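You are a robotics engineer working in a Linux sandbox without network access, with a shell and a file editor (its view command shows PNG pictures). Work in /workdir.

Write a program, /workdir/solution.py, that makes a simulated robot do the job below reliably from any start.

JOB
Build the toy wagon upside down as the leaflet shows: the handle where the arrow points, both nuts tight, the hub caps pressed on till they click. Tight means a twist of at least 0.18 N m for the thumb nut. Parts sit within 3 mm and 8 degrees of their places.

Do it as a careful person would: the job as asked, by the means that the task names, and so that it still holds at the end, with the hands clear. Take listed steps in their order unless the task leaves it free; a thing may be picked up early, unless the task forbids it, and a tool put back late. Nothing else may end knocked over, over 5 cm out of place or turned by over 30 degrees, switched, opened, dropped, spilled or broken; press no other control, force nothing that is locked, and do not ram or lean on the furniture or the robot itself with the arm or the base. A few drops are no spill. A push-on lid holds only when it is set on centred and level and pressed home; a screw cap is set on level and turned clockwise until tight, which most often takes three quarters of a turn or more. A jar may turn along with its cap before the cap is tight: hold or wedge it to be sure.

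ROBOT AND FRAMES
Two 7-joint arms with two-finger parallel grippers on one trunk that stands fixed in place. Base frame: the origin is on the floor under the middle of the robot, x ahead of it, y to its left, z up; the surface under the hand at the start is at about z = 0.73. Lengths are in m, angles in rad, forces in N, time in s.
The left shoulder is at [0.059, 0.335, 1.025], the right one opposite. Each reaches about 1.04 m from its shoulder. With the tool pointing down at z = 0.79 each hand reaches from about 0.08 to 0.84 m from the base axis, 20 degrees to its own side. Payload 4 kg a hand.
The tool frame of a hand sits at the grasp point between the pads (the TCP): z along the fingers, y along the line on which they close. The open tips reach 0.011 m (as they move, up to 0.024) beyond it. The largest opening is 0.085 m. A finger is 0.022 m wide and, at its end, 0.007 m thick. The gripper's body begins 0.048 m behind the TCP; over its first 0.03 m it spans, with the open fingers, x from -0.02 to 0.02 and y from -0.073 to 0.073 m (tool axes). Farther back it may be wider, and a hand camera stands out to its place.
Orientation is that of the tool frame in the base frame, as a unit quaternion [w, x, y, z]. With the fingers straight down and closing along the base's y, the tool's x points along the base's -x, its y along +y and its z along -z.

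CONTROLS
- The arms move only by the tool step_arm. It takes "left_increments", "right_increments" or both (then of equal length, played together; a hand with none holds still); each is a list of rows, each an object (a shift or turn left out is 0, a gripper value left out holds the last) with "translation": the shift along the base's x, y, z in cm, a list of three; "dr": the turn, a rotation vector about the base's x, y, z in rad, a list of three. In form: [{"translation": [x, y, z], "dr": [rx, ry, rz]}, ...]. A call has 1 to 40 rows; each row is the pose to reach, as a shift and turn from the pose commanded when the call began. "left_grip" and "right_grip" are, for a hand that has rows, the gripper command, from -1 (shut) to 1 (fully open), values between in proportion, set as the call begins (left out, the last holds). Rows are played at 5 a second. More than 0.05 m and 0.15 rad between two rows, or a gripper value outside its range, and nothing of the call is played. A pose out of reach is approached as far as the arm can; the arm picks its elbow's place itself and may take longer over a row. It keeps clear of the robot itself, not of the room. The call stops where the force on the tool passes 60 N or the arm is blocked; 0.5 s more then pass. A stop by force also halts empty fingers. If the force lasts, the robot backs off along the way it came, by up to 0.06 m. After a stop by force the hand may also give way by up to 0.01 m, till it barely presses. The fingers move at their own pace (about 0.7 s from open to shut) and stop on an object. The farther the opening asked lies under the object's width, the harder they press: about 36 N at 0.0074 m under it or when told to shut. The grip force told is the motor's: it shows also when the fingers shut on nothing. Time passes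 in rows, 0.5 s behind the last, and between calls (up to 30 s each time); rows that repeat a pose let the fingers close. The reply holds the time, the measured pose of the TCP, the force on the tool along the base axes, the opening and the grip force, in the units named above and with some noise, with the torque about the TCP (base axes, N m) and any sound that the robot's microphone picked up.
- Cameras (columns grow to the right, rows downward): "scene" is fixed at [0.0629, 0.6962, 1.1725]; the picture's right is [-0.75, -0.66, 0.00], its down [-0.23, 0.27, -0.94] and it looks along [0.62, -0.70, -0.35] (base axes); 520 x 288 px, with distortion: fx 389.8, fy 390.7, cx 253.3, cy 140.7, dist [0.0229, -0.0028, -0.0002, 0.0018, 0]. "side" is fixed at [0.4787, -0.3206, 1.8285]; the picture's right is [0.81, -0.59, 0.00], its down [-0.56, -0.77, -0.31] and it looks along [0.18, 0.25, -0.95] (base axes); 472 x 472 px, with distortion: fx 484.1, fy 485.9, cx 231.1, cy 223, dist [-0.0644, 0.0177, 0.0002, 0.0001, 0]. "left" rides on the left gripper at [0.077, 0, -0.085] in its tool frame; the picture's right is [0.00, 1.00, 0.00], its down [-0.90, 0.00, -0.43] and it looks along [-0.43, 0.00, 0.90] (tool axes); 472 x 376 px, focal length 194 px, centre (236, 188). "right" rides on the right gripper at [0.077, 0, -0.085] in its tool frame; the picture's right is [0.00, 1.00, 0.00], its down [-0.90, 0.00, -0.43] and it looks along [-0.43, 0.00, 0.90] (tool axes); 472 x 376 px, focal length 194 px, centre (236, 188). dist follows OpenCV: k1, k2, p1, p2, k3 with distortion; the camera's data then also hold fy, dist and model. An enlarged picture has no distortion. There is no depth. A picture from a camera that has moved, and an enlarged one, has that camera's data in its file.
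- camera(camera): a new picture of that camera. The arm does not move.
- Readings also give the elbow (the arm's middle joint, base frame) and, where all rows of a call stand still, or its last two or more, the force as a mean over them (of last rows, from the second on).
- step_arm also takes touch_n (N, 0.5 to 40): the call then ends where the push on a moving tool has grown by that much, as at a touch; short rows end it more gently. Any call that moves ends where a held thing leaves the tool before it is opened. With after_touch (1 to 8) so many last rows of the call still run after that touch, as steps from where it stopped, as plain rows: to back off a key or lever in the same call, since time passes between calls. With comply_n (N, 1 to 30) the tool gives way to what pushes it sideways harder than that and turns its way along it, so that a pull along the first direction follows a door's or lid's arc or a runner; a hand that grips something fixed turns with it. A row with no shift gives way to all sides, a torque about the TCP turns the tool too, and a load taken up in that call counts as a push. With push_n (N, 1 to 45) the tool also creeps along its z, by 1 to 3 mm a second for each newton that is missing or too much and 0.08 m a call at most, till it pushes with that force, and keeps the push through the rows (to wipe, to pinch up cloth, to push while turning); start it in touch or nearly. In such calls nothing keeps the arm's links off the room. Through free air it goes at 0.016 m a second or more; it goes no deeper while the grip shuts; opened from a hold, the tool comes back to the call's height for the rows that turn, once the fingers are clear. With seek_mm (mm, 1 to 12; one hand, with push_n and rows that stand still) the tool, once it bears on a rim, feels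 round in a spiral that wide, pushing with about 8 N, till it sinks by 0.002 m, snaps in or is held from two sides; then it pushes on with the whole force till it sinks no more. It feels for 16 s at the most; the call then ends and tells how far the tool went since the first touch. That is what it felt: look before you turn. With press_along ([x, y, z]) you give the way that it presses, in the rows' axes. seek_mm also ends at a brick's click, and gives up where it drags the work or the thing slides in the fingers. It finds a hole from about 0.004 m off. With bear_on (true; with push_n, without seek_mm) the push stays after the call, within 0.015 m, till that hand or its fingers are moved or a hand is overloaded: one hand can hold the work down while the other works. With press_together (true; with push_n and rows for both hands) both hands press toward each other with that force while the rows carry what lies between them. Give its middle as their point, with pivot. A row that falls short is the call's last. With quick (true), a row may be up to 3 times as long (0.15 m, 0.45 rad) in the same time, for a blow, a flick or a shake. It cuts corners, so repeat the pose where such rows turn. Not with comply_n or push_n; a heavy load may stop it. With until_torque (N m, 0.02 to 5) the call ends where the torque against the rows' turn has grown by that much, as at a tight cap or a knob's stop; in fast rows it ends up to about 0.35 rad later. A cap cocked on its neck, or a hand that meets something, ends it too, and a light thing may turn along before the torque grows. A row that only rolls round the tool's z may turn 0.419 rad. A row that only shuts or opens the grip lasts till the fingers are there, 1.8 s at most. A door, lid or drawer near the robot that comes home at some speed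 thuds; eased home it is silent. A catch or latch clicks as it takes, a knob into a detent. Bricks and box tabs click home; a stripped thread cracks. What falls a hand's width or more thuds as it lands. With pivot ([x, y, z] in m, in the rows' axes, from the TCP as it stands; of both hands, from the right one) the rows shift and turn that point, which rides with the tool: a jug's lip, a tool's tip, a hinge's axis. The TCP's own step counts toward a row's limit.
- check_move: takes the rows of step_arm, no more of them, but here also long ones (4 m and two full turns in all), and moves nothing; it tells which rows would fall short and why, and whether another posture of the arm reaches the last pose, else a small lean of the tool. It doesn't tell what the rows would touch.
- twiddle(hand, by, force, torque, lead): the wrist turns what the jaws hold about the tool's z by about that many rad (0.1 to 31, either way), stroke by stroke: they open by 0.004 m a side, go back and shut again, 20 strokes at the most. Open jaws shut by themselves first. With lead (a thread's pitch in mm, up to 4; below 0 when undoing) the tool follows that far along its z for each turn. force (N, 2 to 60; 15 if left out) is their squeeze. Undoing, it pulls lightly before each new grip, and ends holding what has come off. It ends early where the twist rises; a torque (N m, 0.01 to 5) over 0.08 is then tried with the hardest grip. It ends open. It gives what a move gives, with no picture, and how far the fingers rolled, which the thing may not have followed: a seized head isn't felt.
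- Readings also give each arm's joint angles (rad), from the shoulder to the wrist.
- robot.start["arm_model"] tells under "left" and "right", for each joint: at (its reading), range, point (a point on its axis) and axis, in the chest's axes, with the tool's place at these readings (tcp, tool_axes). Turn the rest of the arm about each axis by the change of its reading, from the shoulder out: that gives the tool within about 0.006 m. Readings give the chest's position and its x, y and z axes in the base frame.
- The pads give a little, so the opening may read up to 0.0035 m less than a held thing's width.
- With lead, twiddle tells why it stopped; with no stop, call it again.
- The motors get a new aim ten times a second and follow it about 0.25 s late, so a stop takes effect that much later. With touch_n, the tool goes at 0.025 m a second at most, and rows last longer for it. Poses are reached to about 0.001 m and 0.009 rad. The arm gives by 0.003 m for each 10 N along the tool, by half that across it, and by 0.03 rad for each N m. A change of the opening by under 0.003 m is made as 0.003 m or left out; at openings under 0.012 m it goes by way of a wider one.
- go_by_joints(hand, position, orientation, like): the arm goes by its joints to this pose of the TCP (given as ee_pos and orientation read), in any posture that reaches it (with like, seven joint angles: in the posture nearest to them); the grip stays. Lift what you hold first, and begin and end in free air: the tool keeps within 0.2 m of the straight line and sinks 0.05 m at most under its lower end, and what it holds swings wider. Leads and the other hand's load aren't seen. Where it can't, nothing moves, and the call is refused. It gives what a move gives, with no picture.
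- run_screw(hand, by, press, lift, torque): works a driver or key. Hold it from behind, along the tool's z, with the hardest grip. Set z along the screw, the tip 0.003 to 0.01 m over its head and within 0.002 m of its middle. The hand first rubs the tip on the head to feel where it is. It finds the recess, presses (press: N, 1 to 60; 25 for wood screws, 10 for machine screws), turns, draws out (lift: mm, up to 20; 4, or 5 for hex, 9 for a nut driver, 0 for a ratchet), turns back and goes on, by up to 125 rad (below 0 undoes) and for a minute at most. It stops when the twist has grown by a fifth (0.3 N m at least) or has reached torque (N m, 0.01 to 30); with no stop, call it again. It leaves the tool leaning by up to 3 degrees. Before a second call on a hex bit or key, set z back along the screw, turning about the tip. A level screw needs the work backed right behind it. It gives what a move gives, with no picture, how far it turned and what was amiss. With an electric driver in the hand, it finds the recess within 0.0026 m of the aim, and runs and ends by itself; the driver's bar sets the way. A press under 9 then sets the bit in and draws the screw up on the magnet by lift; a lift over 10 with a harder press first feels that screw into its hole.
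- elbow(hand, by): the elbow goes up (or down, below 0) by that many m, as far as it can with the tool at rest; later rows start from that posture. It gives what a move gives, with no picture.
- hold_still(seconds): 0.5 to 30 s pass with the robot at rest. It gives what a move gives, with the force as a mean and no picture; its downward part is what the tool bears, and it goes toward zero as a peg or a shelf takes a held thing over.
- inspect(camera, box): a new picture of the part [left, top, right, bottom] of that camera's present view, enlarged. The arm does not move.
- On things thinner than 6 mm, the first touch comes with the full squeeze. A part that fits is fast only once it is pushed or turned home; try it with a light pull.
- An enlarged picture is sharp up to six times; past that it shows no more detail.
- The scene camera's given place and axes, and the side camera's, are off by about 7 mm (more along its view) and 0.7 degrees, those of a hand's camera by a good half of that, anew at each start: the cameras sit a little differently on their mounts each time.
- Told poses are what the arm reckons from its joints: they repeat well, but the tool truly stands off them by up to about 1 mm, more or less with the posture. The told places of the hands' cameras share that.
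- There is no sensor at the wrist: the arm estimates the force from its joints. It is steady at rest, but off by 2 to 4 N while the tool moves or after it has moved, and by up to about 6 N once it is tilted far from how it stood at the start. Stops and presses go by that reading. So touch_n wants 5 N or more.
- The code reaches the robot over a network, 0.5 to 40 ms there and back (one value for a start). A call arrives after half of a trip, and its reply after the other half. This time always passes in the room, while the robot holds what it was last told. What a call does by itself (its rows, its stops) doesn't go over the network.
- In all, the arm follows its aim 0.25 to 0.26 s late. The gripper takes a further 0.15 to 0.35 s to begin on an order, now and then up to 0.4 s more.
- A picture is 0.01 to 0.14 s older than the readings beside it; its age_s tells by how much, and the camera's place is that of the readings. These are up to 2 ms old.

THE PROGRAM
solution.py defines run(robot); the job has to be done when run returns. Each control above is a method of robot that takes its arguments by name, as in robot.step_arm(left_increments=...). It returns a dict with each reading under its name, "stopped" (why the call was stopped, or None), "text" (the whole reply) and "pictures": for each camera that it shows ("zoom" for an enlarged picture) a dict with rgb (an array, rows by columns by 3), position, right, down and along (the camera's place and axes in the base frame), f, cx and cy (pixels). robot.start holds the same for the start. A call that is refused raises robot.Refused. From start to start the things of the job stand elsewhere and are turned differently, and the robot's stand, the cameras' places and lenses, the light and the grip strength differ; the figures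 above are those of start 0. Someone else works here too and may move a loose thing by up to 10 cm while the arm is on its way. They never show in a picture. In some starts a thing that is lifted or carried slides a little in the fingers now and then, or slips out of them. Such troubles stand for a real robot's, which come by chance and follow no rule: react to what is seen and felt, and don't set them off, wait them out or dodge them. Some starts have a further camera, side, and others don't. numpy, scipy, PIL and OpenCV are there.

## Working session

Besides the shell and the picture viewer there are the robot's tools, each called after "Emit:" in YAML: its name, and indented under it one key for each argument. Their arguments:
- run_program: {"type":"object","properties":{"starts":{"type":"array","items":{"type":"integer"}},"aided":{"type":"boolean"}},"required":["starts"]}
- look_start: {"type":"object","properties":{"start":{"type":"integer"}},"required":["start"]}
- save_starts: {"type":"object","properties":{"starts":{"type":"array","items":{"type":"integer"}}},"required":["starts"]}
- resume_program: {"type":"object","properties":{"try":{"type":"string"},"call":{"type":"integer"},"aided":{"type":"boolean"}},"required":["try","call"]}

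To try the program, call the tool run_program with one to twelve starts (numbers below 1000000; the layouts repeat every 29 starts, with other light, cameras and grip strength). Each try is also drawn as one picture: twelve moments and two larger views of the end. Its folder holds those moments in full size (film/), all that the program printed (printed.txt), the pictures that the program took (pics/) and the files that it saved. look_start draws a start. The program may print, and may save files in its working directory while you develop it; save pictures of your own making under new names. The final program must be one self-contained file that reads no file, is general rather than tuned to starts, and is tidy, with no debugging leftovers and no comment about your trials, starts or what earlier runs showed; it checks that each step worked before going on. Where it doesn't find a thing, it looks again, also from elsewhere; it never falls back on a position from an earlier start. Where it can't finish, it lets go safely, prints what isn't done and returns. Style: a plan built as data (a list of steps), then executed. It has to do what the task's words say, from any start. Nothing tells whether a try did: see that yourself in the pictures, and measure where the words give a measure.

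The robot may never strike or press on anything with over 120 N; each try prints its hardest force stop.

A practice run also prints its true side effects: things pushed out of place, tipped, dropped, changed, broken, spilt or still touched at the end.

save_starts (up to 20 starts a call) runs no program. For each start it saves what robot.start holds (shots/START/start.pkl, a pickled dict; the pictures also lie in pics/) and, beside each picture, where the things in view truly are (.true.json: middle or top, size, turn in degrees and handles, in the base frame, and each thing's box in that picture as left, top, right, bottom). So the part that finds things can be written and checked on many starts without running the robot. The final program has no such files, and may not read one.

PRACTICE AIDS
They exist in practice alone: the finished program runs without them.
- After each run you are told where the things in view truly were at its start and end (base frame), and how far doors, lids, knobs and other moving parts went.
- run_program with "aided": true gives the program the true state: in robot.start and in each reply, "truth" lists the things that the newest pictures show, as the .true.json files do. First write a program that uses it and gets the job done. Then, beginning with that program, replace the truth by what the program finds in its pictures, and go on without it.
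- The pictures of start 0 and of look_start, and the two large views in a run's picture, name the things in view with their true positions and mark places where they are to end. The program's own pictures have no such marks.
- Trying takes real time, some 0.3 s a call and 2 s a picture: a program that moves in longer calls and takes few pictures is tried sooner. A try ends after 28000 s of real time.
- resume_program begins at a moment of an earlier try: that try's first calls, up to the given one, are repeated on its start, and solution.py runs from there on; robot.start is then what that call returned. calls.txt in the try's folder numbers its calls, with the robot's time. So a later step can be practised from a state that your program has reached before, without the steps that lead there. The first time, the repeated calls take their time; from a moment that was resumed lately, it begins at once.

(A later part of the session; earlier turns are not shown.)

```bash
cd /workdir && wc -l dev/*.py && cat dev/10_math.py dev/30_parts.py
```

```text
  100 dev/10_math.py
  246 dev/20_vision.py
  149 dev/30_parts.py
  185 dev/40_arm.py
  141 dev/50_cell.py
  128 dev/70_planner.py
  370 dev/80_skills.py
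   86 dev/90_run.py
   39 dev/base0.py
   61 dev/base1.py
   28 dev/e1.py
   40 dev/e2.py
   26 dev/e3.py
  135 dev/harness.py
   18 dev/x1.py
 1752 total
"""Builds the toy wagon upside down, in the leaflet's order, with both arms.

Everything is found with the two hand cameras: colour patches say roughly where a
part is, and its edges, fitted to the enlarged picture, say exactly where.
"""
from collections import namedtuple
from contextlib import suppress
from itertools import product

import cv2
import numpy as np
from scipy.ndimage import gaussian_filter1d, map_coordinates
from scipy.optimize import least_squares
from scipy.spatial.transform import Rotation

MM = 0.001
X, Y, Z = np.eye(3)


# ---------------------------------------------------------------- frames

def vec(*values):
    return np.array(values, float)


def norm(v):
    return float(np.linalg.norm(v))


def unit(v):
    return v / np.maximum(np.linalg.norm(v, axis=-1, keepdims=True), 1e-12)


def wrap(angle):
    return (angle + np.pi) % (2 * np.pi) - np.pi


def turn(rotvec):
    return Rotation.from_rotvec(rotvec).as_matrix()


def rotvec(matrix):
    return Rotation.from_matrix(matrix).as_rotvec()


def bearing(v):
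    return float(np.arctan2(v[1], v[0]))


def level(angle):
    return vec(np.cos(angle), np.sin(angle), 0)


def angle_between(a, b):
    return float(np.arccos(np.clip(unit(a) @ unit(b), -1, 1)))


def swing(a, b):
    """The smallest rotation, as a vector, that takes direction a to direction b."""
    return unit(np.cross(a, b)) * angle_between(a, b)


class Pose:
    """A place p and axes R (columns)."""

    def __init__(self, p=(0, 0, 0), R=np.eye(3)):
        self.p, self.R = np.array(p, float), np.array(R, float)

    def __mul__(self, other):
        return Pose(self.at(other.p), self.R @ other.R)

    def inverse(self):
        return Pose(-self.p @ self.R, self.R.T)

    def at(self, points):
        return np.asarray(points) @ self.R.T + self.p

    def local(self, points):
        return (np.asarray(points) - self.p) @ self.R

    def shifted(self, shift):
        return Pose(self.p + shift, self.R)

    def nudged(self, twist):
        """Shifted and turned along its own axes."""
        return self * Pose(twist[:3], turn(twist[3:6]))

    def turned(self, rotation, about):
        R = turn(rotation)
        return Pose(about + R @ (self.p - about), R @ self.R)

    x = property(lambda self: self.R[:, 0])
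    y = property(lambda self: self.R[:, 1])
    z = property(lambda self: self.R[:, 2])
    yaw = property(lambda self: bearing(self.R[:, 0]))


def upright(p, yaw=0.0):
    return Pose(p, turn(yaw * Z))


# ---------------------------------------------------------------- the kit

TABLE, TABLE_EDGE = 0.73, 0.48
DECK = 40 * MM                                   # top of the upturned bed over the table
BOLT_X = {'rear': -70 * MM, 'front': 70 * MM}    # along the arrow from the bed's middle
BOLT_TOP = {'rear': 84 * MM, 'front': 96 * MM}
BEAM_HEIGHT, BEAM_END = 30 * MM, 64 * MM
AXLE_HEIGHT, AXLE_END, CAPPED_END = 18 * MM, 98 * MM, 102 * MM
SNAP = 2 * MM                                    # the last stretch of a cap's way, which takes force
HANDLE_HEIGHT, CROSSBAR_X = 11 * MM, 150 * MM
WASHER_HEIGHT = 4 * MM
PITCH, THREAD = 1 * MM, 6 * MM                   # a nut's way for one turn, and for all its turns
SIDES = {'left': 1, 'right': -1}
ARROW = MM * np.array([(35.57, 0, 40.5), (-0.33, 25.63, 40.5), (-0.33, 9.3, 40.5), (-35.02, 9.3, 40.5),
                       (-35.02, -9.3, 40.5), (-0.33, -9.3, 40.5), (-0.33, -25.63, 40.5)])


def mm_box(low, high):
    return Box(vec(*low) * MM, vec(*high) * MM)


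def drum_cloud(radius, low, high):
    """Points on the surface of a cylinder along z."""
    ring = circle(1.0, 0.0, None, count=int(radius / MM * 1.5) + 8).points
    walls = [ring * radius + h * Z for h in np.linspace(low, high, int((high - low) / (4 * MM)) + 2)]
    faces = [ring * r + h * Z for r in np.arange(0, radius, 6 * MM) for h in (low, high)]
    return np.concatenate(walls + faces)


def bed_edges(eye):
    return [line(a, b, np.cross(b - a, Z), 'light', count=16) for a, b in zip(ARROW, np.roll(ARROW, -1, axis=0))]


def beam_edges(eye):
    hole = circle(3.3 * MM, 28.4 * MM, 'light', -1, lambda points, out: unit(eye)[2] > 0.8, count=24)
    return block_outline(vec(-63.7, -11.8, 0.2) * MM, vec(63.7, 11.8, 29.7) * MM, eye, 'warm') + [hole]


def handle_edges(eye):
    shaft = block_outline(vec(-13.4, -12, 0) * MM, vec(140, 12, 10.7) * MM, eye, 'warm')
    frame = Pose(vec(CROSSBAR_X, 0, 5.6 * MM), turn(np.pi / 2 * X))
    bar = drum_outline(5.6 * MM, -32.7 * MM, 32.7 * MM, frame.local(eye), 'red')
    bar = [edge._replace(facing=edge.facing & (np.abs(edge.points[:, 2]) > 15 * MM)) for edge in bar]
    hole = circle(3.23 * MM, 10.7 * MM, 'light', -1, count=24)
    return [edge for edge in shaft if edge.points[:, 0].min() < 0.13] + placed(bar, frame) + [hole]


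def washer_edges(eye):
    hole = circle(3.6 * MM, 2 * MM + np.sign(eye[2]) * 1.5 * MM, None, count=24)
    return ragged(drum_outline(11.2 * MM, 0.6 * MM, 3.4 * MM, eye, None) + [hole], 0.3 * MM)


def nut_edges(eye):
    hole = circle(3.17 * MM, 14.8 * MM * (eye[2] > 0), 'light', -1)
    return ragged(drum_outline(13.55 * MM, 4.6 * MM, 14.8 * MM, eye, None), 0.35 * MM) + [hole]


def hub_edges(eye):
    face = 7.87 * MM * np.sign(eye[2])
    return [circle(21.12 * MM, face, 'light', 1, lambda points, out: abs(unit(eye)[2]) > 0.2, count=72)]


def wheel_edges(eye):
    return drum_outline(28.8 * MM, -7 * MM, 7 * MM, eye, 'light', -1) + hub_edges(eye)


def cap_edges(eye):
    return ragged(drum_outline(10.94 * MM, 0, 14.1 * MM, eye, None), 0.1 * MM)


class Kind:
    """A sort of thing: its edges, its bulk, and for round parts their radius and extent along z."""

    def __init__(self, name, edges=None, boxes=(), drum=None, spacing=5 * MM):
        self.name, self.edges, self.drum = name, edges, drum and vec(*drum) * MM
        if drum:
            radius, low, high = self.drum
            self.boxes = [Box(vec(-radius, -radius, low), vec(radius, radius, high))]
            self.cloud = drum_cloud(*self.drum)
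        else:
            self.boxes = list(boxes)
            self.cloud = np.concatenate([box.surface(spacing) for box in boxes])
        self.middle = (self.boxes[0].low + self.boxes[0].high) / 2
        self.radius = np.linalg.norm(self.cloud - self.middle, axis=1).max()


BED = Kind('bed', bed_edges, [mm_box((-110, -60, 0), (110, 60, 40)),
                              mm_box((-73, -3, 40), (-67, 3, 84)), mm_box((67, -3, 40), (73, 3, 96))])
BEAM = Kind('beam', beam_edges, [mm_box((-64, -12, 0), (64, 12, 30)), mm_box((-98, -4, 14), (98, 4, 22)),
                                 mm_box((14, -10, 30), (19, 10, 35)), mm_box((-19, -10, 30), (-14, 10, 35))])
HANDLE = Kind('handle', handle_edges, [mm_box((-13, -12, 0), (150, 12, 11)), mm_box((144, -33, 0), (156, 33, 12))])
WASHER = Kind('washer', washer_edges, drum=(11.3, 0, 4))
NUT = Kind('nut', nut_edges, drum=(13.8, 0, 15))
WHEEL = Kind('wheel', wheel_edges, drum=(29, -9, 9))
CAP = Kind('cap', cap_edges, drum=(11, 0, 18))
RACK = Kind('rack', None, [mm_box((-55, -25, 0), (55, 25, 10))])
STAND = Kind('stand', None, [mm_box((-44, -20, 0), (44, 20, 4)), mm_box((-44, -6, 4), (44, 6, 8))], spacing=2.5 * MM)
LEAFLET = Kind('leaflet', None, [Box(vec(0, -0.2, 0), vec(0.004, 0.2, 0.28), Pose(R=turn(0.5 * Y)))])


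class Thing:
    def __init__(self, kind, pose):
        self.kind, self.pose = kind, pose

    middle = property(lambda self: self.pose.at(self.kind.middle))
    cloud = property(lambda self: self.pose.at(self.kind.cloud))
    boxes = property(lambda self: [box.moved(self.pose) for box in self.kind.boxes])


class Step(namedtuple('Step', 'kind end side', defaults=(None,))):
    """One part to be fitted: at the rear or the front of the bed and, on an axle, left or right."""

    def __str__(self):
        return ' '.join(word for word in (self.end, self.side, self.kind.name) if word)

    @property
    def slot(self):
        """Where the part ends, in the bed's frame; its z points out along the bolt or axle."""
        x = BOLT_X[self.end]
        if self.side:
            out = SIDES[self.side] * Y
            apart = BEAM_END + (9.3 if self.kind is WHEEL else 20.2) * MM
            return Pose(vec(x, 0, DECK + AXLE_HEIGHT) + apart * out, np.stack([Z, np.cross(out, Z), out], axis=1))
        deck = DECK + BEAM_HEIGHT + HANDLE_HEIGHT * (self.end == 'front')
        height = {BEAM: DECK, HANDLE: DECK + BEAM_HEIGHT, WASHER: deck, NUT: deck + WASHER_HEIGHT}[self.kind]
        return upright(vec(x, 0, height), np.pi / 2 * (self.kind is BEAM))

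    @property
    def travel(self):
        """How far the part goes from first meeting its bolt or axle to its place."""
        if self.side:
            return AXLE_END - abs(self.slot.p[1]) - self.kind.drum[1]
        return BOLT_TOP[self.end] - self.slot.p[2]

    @property
    def drop(self):
        """How far short of its place the part is let go; a washer leaves no room for fingers there."""
        return 8 * MM * (self.kind is WASHER)


ENDS = ('rear', 'front')
PLAN = ([Step(BEAM, end) for end in ENDS]
        + [Step(HANDLE, 'front')]
        + [Step(WASHER, end) for end in ENDS]
        + [Step(NUT, end) for end in ENDS]
        + [Step(WHEEL, end, side) for end in ENDS for side in SIDES]
        + [Step(CAP, end, side) for end in ENDS for side in SIDES])
```

```bash
cd /workdir && cat dev/20_vision.py dev/40_arm.py
```

```text
# ---------------------------------------------------------------- pictures and edge fitting

CHANNELS = {
    'light': vec(0.4, 0.35, 0.25),
    'green': vec(-0.6, 1.0, -0.4),
    'warm': vec(0.8, 0.2, -1.0),
    'red': vec(1.0, -1.0, 0.0),
}
GLARE = 0.5  # pixels by which bright areas may spread into dark ones


class View:
    """A picture, with the pose of its camera corrected by the camera's mount error."""

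    def __init__(self, picture, mount=np.zeros(6), gain=np.ones(3)):
        self.rgb = picture['rgb'].astype(np.float32) * gain.astype(np.float32)
        self.f = picture['f']
        self.centre = vec(picture['cx'], picture['cy']) - 0.5
        self.size = vec(*self.rgb.shape[1::-1])
        axes = np.stack([picture['right'], picture['down'], picture['along']], axis=1)
        self.told = Pose(picture['position'], Rotation.from_matrix(axes).as_matrix())
        self.camera = self.told.nudged(mount)
        self.screens = []
        self.channels = {}

    def project(self, points, camera=None):
        q = (camera or self.camera).local(points)
        return q[..., :2] / np.maximum(q[..., 2:], 1e-3) * self.f + self.centre

    def on_level(self, pixels, height):
        q = (np.asarray(pixels, float) - self.centre) / self.f
        rays = np.concatenate([q, np.ones_like(q[..., :1])], axis=-1) @ self.camera.R.T
        return self.camera.p + rays * (height - self.camera.p[2]) / np.minimum(rays[..., 2:], -1e-3)

    def scale(self, point):
        """Pixels per metre at a point."""
        return self.f / max(self.camera.local(point)[2], 0.02)

    def shows(self, points):
        """Which points lie in the picture and are not behind one of its screens (boxes)."""
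        pixels = self.project(points)
        seen = np.all((pixels > 3) & (pixels < self.size - 4), axis=-1)
        seen &= self.camera.local(points)[..., 2] > 0.02
        for box in self.screens:
            seen &= ~box.hides(self.camera.p, points)
        return seen

    def sample(self, channel, pixels):
        if channel not in self.channels:
            plane = self.rgb @ CHANNELS[channel].astype(np.float32)
            self.channels[channel] = cv2.GaussianBlur(plane, (0, 0), 0.8)
        return map_coordinates(self.channels[channel], [pixels[..., 1], pixels[..., 0]], order=1, mode='nearest')

    def contrast(self, edge, pixels, fall):
        """How well the picture agrees with an edge; fall gives the drop in values sampled across it."""
        if edge.channel:
            return edge.sign * fall(self.sample(edge.channel, pixels))
        return np.linalg.norm([fall(self.sample(channel, pixels)) for channel in ('light', 'green', 'warm')], axis=0)


class Box:
    """A solid block, given by a pose and its lower and upper bounds along that pose's axes."""

    def __init__(self, low, high, pose=Pose()):
        self.low, self.high, self.pose = np.minimum(low, high), np.maximum(low, high), pose

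    def moved(self, pose):
        return Box(self.low, self.high, pose * self.pose)

    def grown(self, margin):
        return Box(self.low - margin, self.high + margin, self.pose)

    def corners(self):
        return self.pose.at(list(product(*zip(self.low, self.high))))

    def distance(self, points):
        """Distance of points from the block, below zero inside it."""
        q = self.pose.local(points)
        d = np.maximum(self.low - q, q - self.high)
        return np.linalg.norm(np.maximum(d, 0), axis=-1) + np.minimum(d.max(axis=-1), 0)

    def surface(self, spacing):
        ticks = [np.linspace(a, b, int((b - a) / spacing) + 2) for a, b in zip(self.low, self.high)]
        grid = np.stack(np.meshgrid(*ticks), axis=-1).reshape(-1, 3)
        return self.pose.at(grid[np.any((grid == self.low) | (grid == self.high), axis=1)])

    def hides(self, eye, points):
        start = self.pose.local(eye)
        way = self.pose.local(points) - start
        way = np.where(np.abs(way) < 1e-9, 1e-9, way)
        a, b = (self.low - start) / way, (self.high - start) / way
        return np.maximum(np.minimum(a, b).max(axis=-1), 0) < np.minimum(np.maximum(a, b).min(axis=-1), 1)


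# Points on an edge, its direction and its outward direction there, which of them face the camera,
# the colour channel that falls (sign 1) or rises (-1) outward (None for any), and how ragged it is.
Edge = namedtuple('Edge', 'points along out facing channel sign ragged', defaults=(0.0,))
Match = namedtuple('Match', 'points pixels normals found glare slack')
Fit = namedtuple('Fit', 'pose support count')


def line(a, b, out, channel, sign=1, facing=True, count=14):
    a, b = np.asarray(a, float), np.asarray(b, float)
    points = a + np.outer(np.linspace(0.1, 0.9, count), b - a)
    same = np.ones((count, 1))
    return Edge(points, same * unit(b - a), same * out, np.full(count, facing), channel, sign)


def circle(radius, height, channel, sign=1, facing=lambda points, out: True, count=48):
    """A circle round the z axis."""
    angles = np.arange(count) * 2 * np.pi / count
    out = np.stack([np.cos(angles), np.sin(angles), 0 * angles], axis=1)
    points = out * radius + height * Z
    return Edge(points, np.cross(Z, out), out, np.full(count, True) & facing(points, out), channel, sign)


def block_outline(low, high, eye, channel, spacing=5 * MM):
    """The edges of a block that make its outline as seen from eye."""
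    edges = []
    for k in range(3):
        i, j = (k + 1) % 3, (k + 2) % 3
        for si, sj in product((-1, 1), repeat=2):
            a = np.array(low, float)
            a[i], a[j] = (high if si > 0 else low)[i], (high if sj > 0 else low)[j]
            b = a.copy()
            b[k] = high[k]
            front_i, front_j = si * (eye[i] - a[i]) > 0, sj * (eye[j] - a[j]) > 0
            out = si * np.eye(3)[i] + sj * np.eye(3)[j]
            count = int(np.clip((high[k] - low[k]) / spacing, 8, 26))
            edges.append(line(a, b, out, channel, facing=front_i != front_j, count=count))
    return edges


def drum_outline(radius, low, high, eye, channel, sign=1):
    """The outline of a cylinder along z as seen from eye."""
    edges = []
    for height, side in ((low, -1), (high, 1)):
        def outermost(points, out):
            front = np.sum(unit(eye - points) * out, axis=1)
            return front < 0 if side * (eye[2] - height) > 0 else front > 0
        rim = circle(radius, height, channel, sign, outermost)
        edges.append(rim._replace(out=rim.out + side * Z))
    apart = norm(eye[:2])
    for side in (-1, 1):
        out = level(bearing(eye) + side * np.arccos(min(radius / max(apart, 1e-9), 1)))
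        edges.append(line(out * radius + low * Z, out * radius + high * Z, out, channel, sign,
                          apart > 3 * radius, count=8))
    return edges


def ragged(edges, by):
    return [edge._replace(ragged=by) for edge in edges]


def placed(edges, pose):
    return [e._replace(points=pose.at(e.points), along=e.along @ pose.R.T, out=e.out @ pose.R.T) for e in edges]


def edge_pixels(view, pose, edge):
    """An edge's points in the picture, with their outward normals and whether they show."""
    points = pose.at(edge.points)
    pixels = view.project(points)
    along = view.project(pose.at(edge.points + 1e-4 * edge.along)) - pixels
    out = view.project(pose.at(edge.points + 1e-4 * edge.out)) - pixels
    normals = unit(along[:, ::-1] * (1, -1))
    normals *= np.sign(np.sum(normals * out, axis=1, keepdims=True))
    seen = edge.facing & (np.linalg.norm(along, axis=1) > 0.2e-4 * view.scale(pose.p))
    return pixels, normals, seen & view.shows(points) if seen.any() else seen


def match_edges(view, shape, pose, reach):
    """Searches across each edge of a shape, up to reach pixels, for the step in the picture."""
    parts = []
    for edge in shape(pose.local(view.camera.p)):
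        slack = edge.ragged * view.scale(pose.p)
        steps = np.arange(-reach - slack - 2, reach + slack + 2.01, 0.5)
        pixels, normals, seen = edge_pixels(view, pose, edge)
        pixels, normals = pixels[seen], normals[seen]
        fall = view.contrast(edge, pixels[:, None] + steps[:, None] * normals[:, None],
                             lambda values: -2 * gaussian_filter1d(values, 1.5, axis=1, order=1, mode='nearest'))
        before, here, after = fall[:, 2:-4], fall[:, 3:-3], fall[:, 4:-2]
        peaks = np.where((here >= before) & (here > after), here, 0)
        best = np.argmax(peaks * np.exp(-0.7 * (steps[3:-3] / (reach + slack)) ** 2), axis=1)
        a, b, c = (v[np.arange(len(best)), best] for v in (before, here, after))
        offset = steps[3:-3][best] + 0.25 * np.clip((a - c) / np.minimum(a - 2 * b + c, -1e-9), -1, 1)
        found = peaks[np.arange(len(best)), best] > 2.5
        glare = np.full(len(best), edge.sign if edge.channel == 'light' else 0)
        parts.append((edge.points[seen], pixels + offset[:, None] * normals, normals, found, glare, np.full(len(best), slack)))
    return Match(*(np.concatenate(column) for column in zip(*parts)))


def misfit(view, match, pose, glare, camera=None):
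    """How many pixels each matched point lies off its edge, if bright areas spread by glare pixels;
    on a ragged edge a pixel counts for less."""
    apart = view.project(pose.at(match.points), camera) - match.pixels
    return (np.sum(apart * match.normals, axis=1) + glare * match.glare) / (1 + match.slack / 1.3)


def slide_to_edges(view, shape, pose, reach, spins=(0.0,)):
    """Slides a shape across the picture, also spun about its z, to where its edges agree best."""
    span = reach * view.scale(pose.p)
    ticks = np.linspace(-span, span, 2 * int(min(span / 1.5, 14)) + 3)
    shifts = np.stack(np.meshgrid(ticks, ticks), axis=-1).reshape(-1, 1, 2)
    gap = max(1.5, ticks[1] - ticks[0])
    best = (-np.inf, pose)
    for spin in spins:
        trial, score = pose.nudged(vec(0, 0, 0, 0, 0, spin)), np.zeros(len(shifts))
        for edge in shape(trial.local(view.camera.p)):
            pixels, normals, seen = edge_pixels(view, trial, edge)
            at, across = pixels[seen][::2] + shifts, gap * normals[seen][::2]
            fall = view.contrast(edge, np.stack([at - across, at + across]), lambda values: values[0] - values[1])
            score += np.tanh(fall / 30).sum(axis=1)
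        k = np.argmax(score)
        if score[k] > best[0]:
            best = (score[k], trial.shifted(view.camera.R[:, :2] @ shifts[k, 0] / view.scale(pose.p)))
    return best[1]


def fit_shape(views, shape, prior, spread, reach=4 * MM, spins=(0.0,)):
    """The pose near prior in which a shape's edges lie on the pictures' edges.

    spread holds how far prior may be off along and about its own axes; support in
    the result is the share of the visible edge points that agree with the pictures.
    """
    spread = np.append(spread, GLARE)
    first = slide_to_edges(views[0], shape, prior, reach, spins) if reach else prior
    twist = np.concatenate([prior.local(first.p), rotvec(prior.R.T @ first.R), [0]])
    for pixels in (9, 5, 3, 2):
        matches = [match_edges(view, shape, prior.nudged(twist), pixels) for view in views]
        found = np.concatenate([match.found for match in matches])
        if found.sum() < 8:
            return Fit(prior, 0.0, len(found))

        def errors(twist):
            pose = prior.nudged(twist)
            return np.concatenate([misfit(view, match, pose, twist[6]) for view, match in zip(views, matches)])

        for _ in range(4):
            error = errors(twist)
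            slope = np.stack([(errors(twist + 1e-6 * e) - error) / 1e-6 for e in np.eye(7)], axis=1)
            weight = 0.5 * found / (1 + (error / (0.25 * pixels)) ** 2)
            twist = twist - np.linalg.solve(slope.T @ (weight[:, None] * slope) + np.diag(spread ** -2),
                                            slope.T @ (weight * error) + twist / spread ** 2)
    return Fit(prior.nudged(twist), float(np.mean(found & (np.abs(errors(twist)) < 1.3))), len(found))


# ---------------------------------------------------------------- the arms

UPPER_ARM, FOREARM, WRIST = 0.421, 0.314, 0.309   # the last from the wrist to the grasp point
REACH = 0.724                   # farthest from shoulder to wrist
OPEN, PAD = 85 * MM, 11 * MM    # widest opening; half a finger's width
FINGERS_DOWN = np.diag([1.0, -1.0, -1.0])
HAND_CAMERA = Pose(vec(0.077, 0, -0.085), np.array([[0, -0.9026, -0.4305], [1, 0, 0], [0, -0.4305, 0.9026]]))


class Trouble(Exception):
    """A step did not go as it should; it may be tried again after a new look."""


def tool_axes(heading, lean=0.0, bank=0.0):
    """Tool axes with the camera toward heading; lean raises the camera, bank tips the fingers sideways."""
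    return turn(heading * Z) @ turn(bank * X) @ turn(-lean * Y) @ FINGERS_DOWN


def tip_depth(opening):
    """How far the finger tips reach beyond the grasp point."""
    return np.sqrt(0.0571 ** 2 - (opening / 2 - 0.0048) ** 2) - 0.0325


def finger_boxes(opening):
    tip, y = tip_depth(opening), opening / 2
    parts = [(PAD, y, y + 0.0075, tip - 0.01, tip), (PAD, y, y + 0.011, tip - 0.038, tip - 0.01),
             (0.0135, y + 0.003, y + 0.026, tip - 0.06, tip - 0.037), (0.02, y, y + 0.036, -0.05, tip - 0.058)]
    return [Box(vec(-x, s * y0, z0), vec(x, s * y1, z1)) for x, y0, y1, z0, z1 in parts for s in (1, -1)]


PALM = mm_box((-20, -73, -100), (20, 73, -48))
HAND_BOXES = [PALM, mm_box((-58, -45, -300), (45, 45, -85)), mm_box((40, -14, -125), (105, 14, -83)),
              mm_box((0, -50, -195), (90, 50, -150))]


def clearance(tool, opening, cloud):
    """The least gap between the hand and a cloud of points or, but for the finger tips, the table."""
    boxes = finger_boxes(opening) + HAND_BOXES
    lowest = [tool.at(box.corners())[:, 2].min() - TABLE for box in (boxes[:2] + boxes[4:])]
    if min(lowest[:2]) < 0:
        return -1.0
    near = tool.local(cloud)
    near = near[np.all((near > (-0.09, -0.11, -0.33)) & (near < (0.135, 0.11, 0.055)), axis=1)]
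    gaps = [box.distance(near).min() for box in boxes] if len(near) else []
    return min(gaps + [min(lowest[2:]) - 5 * MM, 0.03])


class Arm:
    """One arm with its gripper and its camera."""

    def __init__(self, cell, name):
        self.cell, self.name, self.side = cell, name, SIDES[name]
        self.shoulder = vec(0.059, 0.335 * self.side, 1.025)
        self.park = Pose(vec(0.55, 0.3 * self.side, 1.04), tool_axes(0, 0.47))
        self.lens = View(cell.robot.start['pictures'][name])   # serves to foresee what the camera will show
        self.mount, self.gain, self.calibrated = np.zeros(6), np.ones(3), False
        self.home = None  # joint angles when parked
        self.load = None  # the part in the fingers, posed in the tool's frame
        self.source = None  # where that part was taken from
        self.bias = np.zeros(3)  # how far off this arm's camera sees the wagon when parked

    def reading(self, name):
        return self.cell.readings[f'{self.name}_{name}']

    @property
    def pose(self):
        w, x, y, z = self.reading('orientation')
        return Pose(self.reading('ee_pos'), Rotation.from_quat([x, y, z, w]).as_matrix())

    @property
    def opening(self):
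        return self.reading('grip_width')

    @property
    def force(self):
        return vec(*self.reading('ft_force'))

    @property
    def cloud(self):
        return np.concatenate([box.moved(self.pose).surface(12 * MM) for box in finger_boxes(self.opening) + HAND_BOXES])

    def attitude(self, pose):
        """Heading, lean and bank of the tool; the heading is counted within the wrist's range."""
        middle = bearing(pose.p - WRIST * pose.z - self.shoulder)
        heading = middle + wrap(bearing(pose.y) + np.pi / 2 - middle)
        bank = -np.arcsin(np.clip(pose.y[2], -1, 1))
        x = pose.x @ tool_axes(heading, 0, bank)
        return vec(heading, np.arctan2(-x[2], x[0]), bank)

    def wrist_joints(self, pose):
        """Roll, bend and twist of the wrist at a pose, with the elbow up and a little out."""
        to_wrist = pose.p - WRIST * pose.z - self.shoulder
        span, along = norm(to_wrist), unit(to_wrist)
        hinge = turn(-0.25 * self.side * along) @ unit(np.cross(Z, along))
        dip = np.arccos(np.clip((span ** 2 + FOREARM ** 2 - UPPER_ARM ** 2) / (2 * span * FOREARM), -1, 1))
        forearm = turn(dip * hinge) @ along
        bend = unit(np.cross(forearm, pose.z))
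        return (np.arctan2(np.cross(hinge, bend) @ forearm, hinge @ bend), angle_between(forearm, pose.z),
                np.arctan2(bend @ pose.x, -bend @ pose.y))

    def ease(self, pose):
        """How easily the arm takes a pose: 1 at best, below 0 if it can't."""
        wrist = pose.p - WRIST * pose.z
        span = norm(wrist - self.shoulder)
        if not 0.3 < span < REACH:
            return -1.0
        roll, bend, twist = self.wrist_joints(pose)
        return min(1.0, (REACH - span) / 0.03, (self.side * wrist[1] + 0.08) / 0.08,
                   (1.25 - angle_between(pose.z, -Z)) / 0.2, (2.2 - abs(roll)) / 0.4,
                   (bend - 0.2) / 0.2, (1.95 - bend) / 0.2, (2.6 - abs(twist)) / 0.4)

    def path(self, start, end, spacing):
        """Poses from start to end, at most spacing apart, that keep the wrist within its range."""
        first, last = self.attitude(start), self.attitude(end)
        if norm(rotvec(end.R @ start.R.T)) < 0.3:
            last[0] = first[0] + wrap(last[0] - first[0])
        count = int(max(norm(end.p - start.p) / spacing, norm(last - first) / 0.11)) + 1
        return [Pose(start.p + t * (end.p - start.p), tool_axes(*(first + t * (last - first))))
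                for t in np.arange(1, count + 1) / count]

    def rows(self, poses):
        start = self.pose
        return {f'{self.name}_increments': [
            {'translation': list(100 * (pose.p - start.p)), 'dr': list(rotvec(pose.R @ start.R.T))} for pose in poses]}

    def play(self, poses, grip=None, **options):
        if grip is not None:
            options[f'{self.name}_grip'] = float(np.clip(2 * grip / OPEN - 1, -1, 1))
        return self.cell.call('step_arm', **self.rows(poses), **options)

    def move(self, target, speed=0.2):
        """Goes straight to a pose, and raises Trouble if it doesn't get there."""
        for _ in range(4):
            poses = self.path(self.pose, target, speed / 5)
            stopped = self.play(poses[:39] + poses[:39][-1:])['stopped']
            if stopped:
                raise Trouble(f'the {self.name} arm was {stopped}')
            if norm(self.pose.p - target.p) < 5 * MM and norm(rotvec(self.pose.R @ target.R.T)) < 0.05:
                return
            if len(poses) < 40:
                self.cell.call('elbow', hand=self.name, by=0.15)
        raise Trouble(f'the {self.name} arm did not get to its pose')

    def creep(self, *targets, touch=8.0, step=4 * MM):
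        """Goes slowly, and so more exactly, through some poses; tells whether a touch stopped it twice."""
        poses = [pose for start, end in zip((self.pose,) + targets, targets) for pose in self.path(start, end, step)]
        for _ in range(2):
            if not self.play(poses + poses[-1:], touch_n=touch)['stopped']:
                return False
            poses = poses[np.argmin([norm(pose.p - self.pose.p) for pose in poses]):]
        return True

    def straighten(self):
        """Parks the arm, from free air, in the posture it first had there; its elbow wanders as it works."""
        joints = vec(*self.reading('joint angles'))
        if self.home is None:
            self.home = joints
        elif np.abs(joints - self.home).max() > 0.25:
            x, y, z, w = Rotation.from_matrix(self.park.R).as_quat()
            self.cell.call('go_by_joints', hand=self.name, position=list(self.park.p),
                           orientation=[w, x, y, z], like=list(self.home))

    def grip(self, opening):
        self.play([self.pose] * 6, grip=opening)

    def look(self, points=None, box=None, margin=8 * MM):
        """An enlarged picture of some points, or of a box in the camera's view."""
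        if box is None:
            self.lens.camera = self.pose * HAND_CAMERA
            pixels = self.lens.project(points)
            pad = margin * self.lens.scale(points.mean(axis=0)) + 4
            low, high = pixels.min(axis=0) - pad, pixels.max(axis=0) + pad
            span = np.clip(np.max((high - low) / self.lens.size), 1 / 6, 1) * self.lens.size
            low = np.clip((low + high - span) / 2, 0, self.lens.size - span)
            box = [*low, *(low + span)]
        reply = self.cell.robot.inspect(camera=self.name, box=[int(round(b)) for b in box])
        return View(reply['pictures']['zoom'], self.mount, self.gain)

    def aimed_at(self, point, heading, lean, distance, up=0.6, side=0.0):
        """The tool pose whose camera sees a point at a distance, up and side radians off the tool's z."""
        R = tool_axes(heading, lean)
        ray = R @ unit(vec(-np.sin(up), np.tan(side), np.cos(up)))
        return Pose(point - distance * ray - R @ HAND_CAMERA.p, R)
```

```bash
cd /workdir && cat dev/50_cell.py dev/70_planner.py
```

```text
# ---------------------------------------------------------------- the work cell

ON_TABLE = vec(6 * MM, 6 * MM, 0.4 * MM, 0.004, 0.004, 0.1)   # how far off a thing on the table may be
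GOOD_FIT = 0.62                                               # least share of edge points that must agree


def gap_to(thing, cloud, enough=0.03):
    """The least gap between a thing and a cloud of points, up to enough."""
    near = cloud[np.linalg.norm(cloud - thing.middle, axis=1) < thing.kind.radius + enough]
    return min([box.distance(near).min() for box in thing.boxes if len(near)] + [enough])


class Cell:
    """The robot, and what it knows of the things on the table."""

    def __init__(self, robot):
        self.robot, self.readings = robot, robot.start
        self.arms = [Arm(self, name) for name in SIDES]
        self.bed = None
        self.things = []   # loose parts and fixtures
        self.fitted = []   # steps whose part is on the wagon
        self.fast = set()  # steps whose nut was felt to be tight, or whose cap was heard to click
        self.clicks = 0

    def call(self, name, **arguments):
        try:
            self.readings = getattr(self.robot, name)(**arguments)
        except self.robot.Refused as refusal:
            raise Trouble(f'the robot refused: {refusal}') from None
        self.clicks += any(word in str(self.readings.get('heard')) for word in ('snap', 'click'))
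        for arm in self.arms:
            if arm.load and (arm.opening < 4 * MM or 'left the tool' in str(self.readings['stopped'])):
                kind, arm.load = arm.load.kind, None
                raise Trouble(f'the {kind.name} slipped out of the fingers')
        return self.readings

    def other(self, arm):
        return self.arms[arm is self.arms[0]]

    def wagon(self):
        return [Thing(BED, self.bed)] + [Thing(step.kind, self.bed * step.slot) for step in self.fitted]

    def cloud(self, but=None):
        return np.concatenate([thing.cloud for thing in self.wagon() + self.things if thing is not but])

    def room(self, arm, tool, cloud):
        """The least gap that the hand and its load would have at a pose."""
        gap = clearance(tool, arm.opening, cloud)
        if arm.load:
            load = Thing(arm.load.kind, tool * arm.load.pose)
            gap = min(gap, gap_to(load, cloud), load.cloud[:, 2].min() - TABLE)
        return gap

    def travel(self, arm, target):
        """Goes up, across and down to a pose, no higher than it takes to clear everything."""
        cloud, start = np.concatenate([self.cloud(), self.other(arm).cloud]), arm.pose
        for height in np.arange(min(start.p[2], target.p[2]), 1.1, 0.01):
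            up, over = (pose.shifted(max(height - pose.p[2], 0) * Z) for pose in (start, target))
            if all(self.room(arm, pose, cloud) > 10 * MM for pose in [up] + arm.path(up, over, 0.012)):
                break
        if up.p[2] > start.p[2]:
            arm.move(up, 0.1)
        arm.move(over)
        if over.p[2] > target.p[2]:
            arm.move(target, 0.1)

    def park(self, arm):
        if norm(arm.pose.p - arm.park.p) > 0.01:
            self.travel(arm, arm.park)
        arm.straighten()

    def screens(self, arm, tool):
        """What may hide things from the hand's camera."""
        boxes = finger_boxes(arm.opening) + [PALM] + (arm.load.boxes if arm.load else [])
        return [box.grown(1.5 * MM).moved(tool) for box in boxes]

    def neighbours(self, thing):
        """The bulk of the other things that stand near a thing."""
        others = [other for other in self.wagon() + self.things
                  if (other.kind is thing.kind) * 0.012 <= norm(other.middle - thing.middle) < other.kind.radius + 0.12]
        return [box for other in others for box in other.boxes]

    def in_sight(self, arm, tool, points, boxes):
        """The share of points that the hand's camera would show from a tool pose, past some boxes."""
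        arm.lens.camera, arm.lens.screens = tool * HAND_CAMERA, self.screens(arm, tool) + boxes
        return float(np.mean(arm.lens.shows(points)))

    def picture(self, arm, points, margin, boxes=()):
        view = arm.look(points, margin=margin)
        view.screens = self.screens(arm, arm.pose) + list(boxes)
        return view


def flat(pose):
    """The nearest pose that stands on the table."""
    return upright(vec(*pose.p[:2], TABLE), pose.yaw)


def outline_points(shape, pose):
    return pose.at(np.concatenate([edge.points for edge in shape(Z)]))


# Views of the arrow that tell a camera's mount error: heading, lean, up and side, for the left hand.
CALIBRATION = [(0.35, 0.3, 0.1, 0.45), (0.35, 0.0, 0.55, 0.45), (-0.8, 0.3, 0.55, -0.45),
               (-1.57, 0.7, 0.1, -0.45), (-2.4, 0.0, 0.1, -0.45), (-2.4, 0.0, 0.55, 0.0)]
APART = [vec(x, 0, z) for z in (0, 0.02, 0.04) for x in (0, -0.02, -0.04, -0.06)]


def calibrate(cell, arm):
    """Finds how the hand's camera truly sits on its mount, from several views of the bed's arrow."""
    views, matches = [], []
    for heading, lean, up, side in CALIBRATION:
        tool = arm.aimed_at(cell.bed.at(DECK * Z), heading * arm.side, lean, 0.2, up, side * arm.side)
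        tool = next((pose for pose in (tool.shifted(shift) for shift in APART)
                     if arm.ease(pose) > 0 and cell.room(arm, pose, cell.cloud()) > 20 * MM), None)
        if tool is None:
            continue
        cell.travel(arm, tool)
        view = cell.picture(arm, cell.bed.at(ARROW), 18 * MM)
        fit = fit_shape([view], bed_edges, cell.bed, vec(0.01, 0.01, 0.01, 0.02, 0.02, 0.05), 18 * MM)
        if fit.support > 0.7 and fit.count > 60:
            views.append(view)
            matches.append(match_edges(view, bed_edges, fit.pose, 3))
    if len(views) < 5:
        raise Trouble(f'the {arm.name} camera got too few views of the arrow')

    def bed_at(x):
        return cell.bed.nudged(vec(x[6], x[7], 0, 0, 0, x[8]))

    def errors(x):
        own = x[9:].reshape(-1, 4)   # each view's own small shift, and its glare
        return np.concatenate([misfit(view, match, bed_at(x), glare, view.told.nudged(x[:6]).shifted(shift)) * match.found
                               for view, match, (*shift, glare) in zip(views, matches, own)]
                              + [0.7 * (own / vec(0.3 * MM, 0.3 * MM, 0.3 * MM, GLARE)).ravel()])

    x = least_squares(errors, np.zeros(9 + 4 * len(views)), x_scale='jac', loss='soft_l1').x
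    if np.abs(x[9:].reshape(-1, 4)[:, :3]).max() > 1.2 * MM:
        raise Trouble('the bed moved while it was being looked at')
    arm.mount, arm.calibrated, cell.bed = x[:6], True, bed_at(x)


# ---------------------------------------------------------------- choosing grasps

# The tool's pose in a part's frame, the part's width there, and how little that hold is liked.
Hold = namedtuple('Hold', 'tool width cost fits')
# An arm takes a thing (posed as it is to be held) in a hold and brings it to a target pose.
Transfer = namedtuple('Transfer', 'score arm thing pose hold target')


def pinch(spot, lean, width, cost=0.0, heading=0.0, deeper=0.0, fits=True):
    """A hold that puts the lowest end of the fingers at a spot (mm); fits is False if it only serves to carry."""
    R = tool_axes(heading, lean)
    toe = vec(-PAD * np.clip(lean / 0.5, -1, 1), 0, tip_depth(width * MM) - deeper * MM)
    sunk = (PAD - abs(toe[0])) * abs(np.sin(lean))
    return Hold(Pose(vec(*spot) * MM + sunk * Z - R @ toe, R), width * MM, cost, fits)


BOLT_HOLDS = [pinch((0, 0, 50), lean, 6, 0.3 * lean, k * np.pi / 6) for lean in (0.0, 0.4, 0.75) for k in range(12)]
HOLDS = {
    BEAM: [pinch((x, 0, 7), lean, 24, abs(lean - 0.74) + abs(x) / 60)
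           for lean in (0.74, 0.45, 0.95, 0.0) for x in (0, -22, 22)],
    HANDLE: [pinch((42, 0, 1.2), lean, 24, abs(lean - 0.4)) for lean in (0.4, 0.65, 0.0)]
            + [pinch((x, 0, 1.2), lean, 24, 0.2, heading, fits=False)
               for x in (80, 110) for lean in (0.0, 0.74) for heading in (0, np.pi)]
            + [pinch((150, y * side, 1), lean, 11.5, 0.5, side * np.pi / 2, fits=False) for side in (1, -1)
               for lean, y in ((0.15, -29), (0.3, -31.5), (0.45, -33), (0.6, -30.5), (0.75, -26.5),
                               (0.3, 23), (0.5, 22), (0.75, 25))],
    WASHER: [pinch((0, 0, -2.4), lean, 22.6, abs(lean - 0.6)) for lean in (0.6, 0.74, 0.45, 0.9, 0.25)]
            + [pinch((0, 0, 0.2), lean, 22.6, 2 + lean) for lean in (0.0, 0.15, 0.3)],
    NUT: [pinch((0, 0, 4.5), 0.0, 27.6)] + [pinch((0, 0, 2), lean, 27.6, fits=False) for lean in (0.5, 0.8)],
    WHEEL: [pinch((0, 0, -11), -np.pi / 2, 58, deeper=10), pinch((0, 0, -7.5), 0.78, 58, 0.6, deeper=1)],
    CAP: [pinch((0, 0, 2), 0.78, 22), pinch((0, 0, 2), 0.5, 22, 0.3), pinch((0, 0, 1.5), 0.0, 22, fits=False)],
}
CLEAR = 6 * MM        # how far each finger stands off a part before it is gripped
LEAD_IN = 13 * MM     # how far before its bolt or axle a part is lined up


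def twins(kind, pose, flips=True):
    """All poses in which a part of this kind looks the same."""
    count = 24 if kind.drum is not None else 2 if kind is BEAM else 1
    sides = [pose] + [pose.nudged(vec(0, 0, 0, np.pi, 0, 0))] * (flips and kind is WHEEL)
    return [side.nudged(vec(0, 0, 0, 0, 0, 2 * np.pi * k / count)) for side in sides for k in range(count)]


def best_pose(arm, hold, poses, cloud, ways):
    """Of some poses of a part, the one that suits the arm best, with its score; the hand must also
    have room with the part shifted by each of ways."""
    rated = []
    for pose in poses:
        tool = pose * hold.tool
        ease = arm.ease(tool)
        if ease > 0:
            across = max(0, -arm.side * tool.p[1] - 0.06)
            rated.append((ease - abs(tool.y[2]) - 0.1 * abs(arm.wrist_joints(tool)[2]) - 4 * across, pose, tool))
    best = (-np.inf, None)
    for score, pose, tool in sorted(rated, key=lambda entry: -entry[0]):
        if score + 1 <= best[0]:
            break
        tools = [tool.shifted(way) for way in ways]
        gap = min([clearance(t, hold.width + 2 * CLEAR, cloud) for t in tools] + [clearance(tool, hold.width, cloud)])
        if gap > 1.2 * MM and all(arm.ease(t) > 0 for t in tools):
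            best = max(best, (score + min(gap / (8 * MM), 1), pose), key=lambda entry: entry[0])
    return best


UPWARD = [h * Z for h in (0.0, 0.02, 0.045)]


def takes(cell, thing, arm, hold, cloud=None):
    """The best way for an arm to take a thing in a hold: its score, and the thing's pose for it."""
    return best_pose(arm, hold, twins(thing.kind, thing.pose), cell.cloud(thing) if cloud is None else cloud, UPWARD)


def fittings(cell, step):
    """The ways in which a step's part can be brought to its place: score, arm, hold and the part's pose."""
    slot = cell.bed * step.slot
    poses = twins(step.kind, slot.shifted(step.drop * slot.z), flips=False)
    ways = [t * (step.travel + LEAD_IN - step.drop) * slot.z for t in (0, 0.5, 1)]
    found = []
    for arm, hold in product(cell.arms, HOLDS[step.kind]):
        if hold.fits and step.side in (None, arm.name):
            score, pose = best_pose(arm, hold, poses, cell.cloud(), ways)
            if pose is not None:
                found.append((score - hold.cost, arm, hold, pose.shifted(-step.drop * slot.z)))
    return found


def direct_transfer(cell, thing, ways):
    """The best transfer of a thing by one of these ways, or None."""
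    transfers = []
    for score, arm, hold, target in ways:
        taking, pose = takes(cell, thing, arm, hold)
        if pose is not None:
            transfers.append(Transfer(score + taking - 10 * norm(thing.middle - target.p), arm, thing, pose, hold, target))
    return max(transfers, key=lambda transfer: transfer.score, default=None)


def resting_poses(kind, spot):
    """How a part can be set down with its middle over a spot."""
    yaws = np.arange(12) * np.pi / 6 if kind in (BEAM, HANDLE) else [0.0]
    poses = [upright(vec(*spot, TABLE - kind.boxes[0].low[2]), yaw) for yaw in yaws]
    return [pose.shifted(-pose.R[:, :2] @ kind.middle[:2]) for pose in poses]


SPOTS = [vec(x, side * y) for x in np.arange(0.53, 0.8, 0.03) for y in np.arange(0.14, 0.48, 0.03) for side in (1, -1)]


def staging_transfer(cell, thing, next_holds, keep_out):
    """A transfer that sets a thing down on a free spot nearby, where it can be taken in one of next_holds."""
    cloud = cell.cloud(thing)
    grasps = [(arm, hold, *takes(cell, thing, arm, hold, cloud)) for arm, hold in product(cell.arms, HOLDS[thing.kind])]
    grasps = sorted([grasp for grasp in grasps if grasp[3] is not None], key=lambda g: g[1].cost - g[2])[:4]
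    spots = sorted(SPOTS, key=lambda spot: norm(spot - thing.middle[:2])) if grasps else []
    for (room, least), spot in product(((35 * MM, 1.7), (20 * MM, 1.3), (12 * MM, 0.3)), spots):
        for rest in resting_poses(thing.kind, spot):
            there = Thing(thing.kind, rest)
            if there.cloud[:, 0].min() < TABLE_EDGE + 0.02 or gap_to(there, cloud, room) < room or intrudes(there, keep_out):
                continue
            for arm, hold, _, pose in grasps:
                score, target = best_pose(arm, hold, twins(thing.kind, rest), cloud, UPWARD)
                if score > least and any(takes(cell, there, *then, cloud)[0] > least for then in next_holds):
                    return Transfer(score, arm, thing, pose, hold, target)
    return None


def intrudes(thing, boxes):
    return any(box.distance(thing.cloud).min() < 0 for box in boxes)
```

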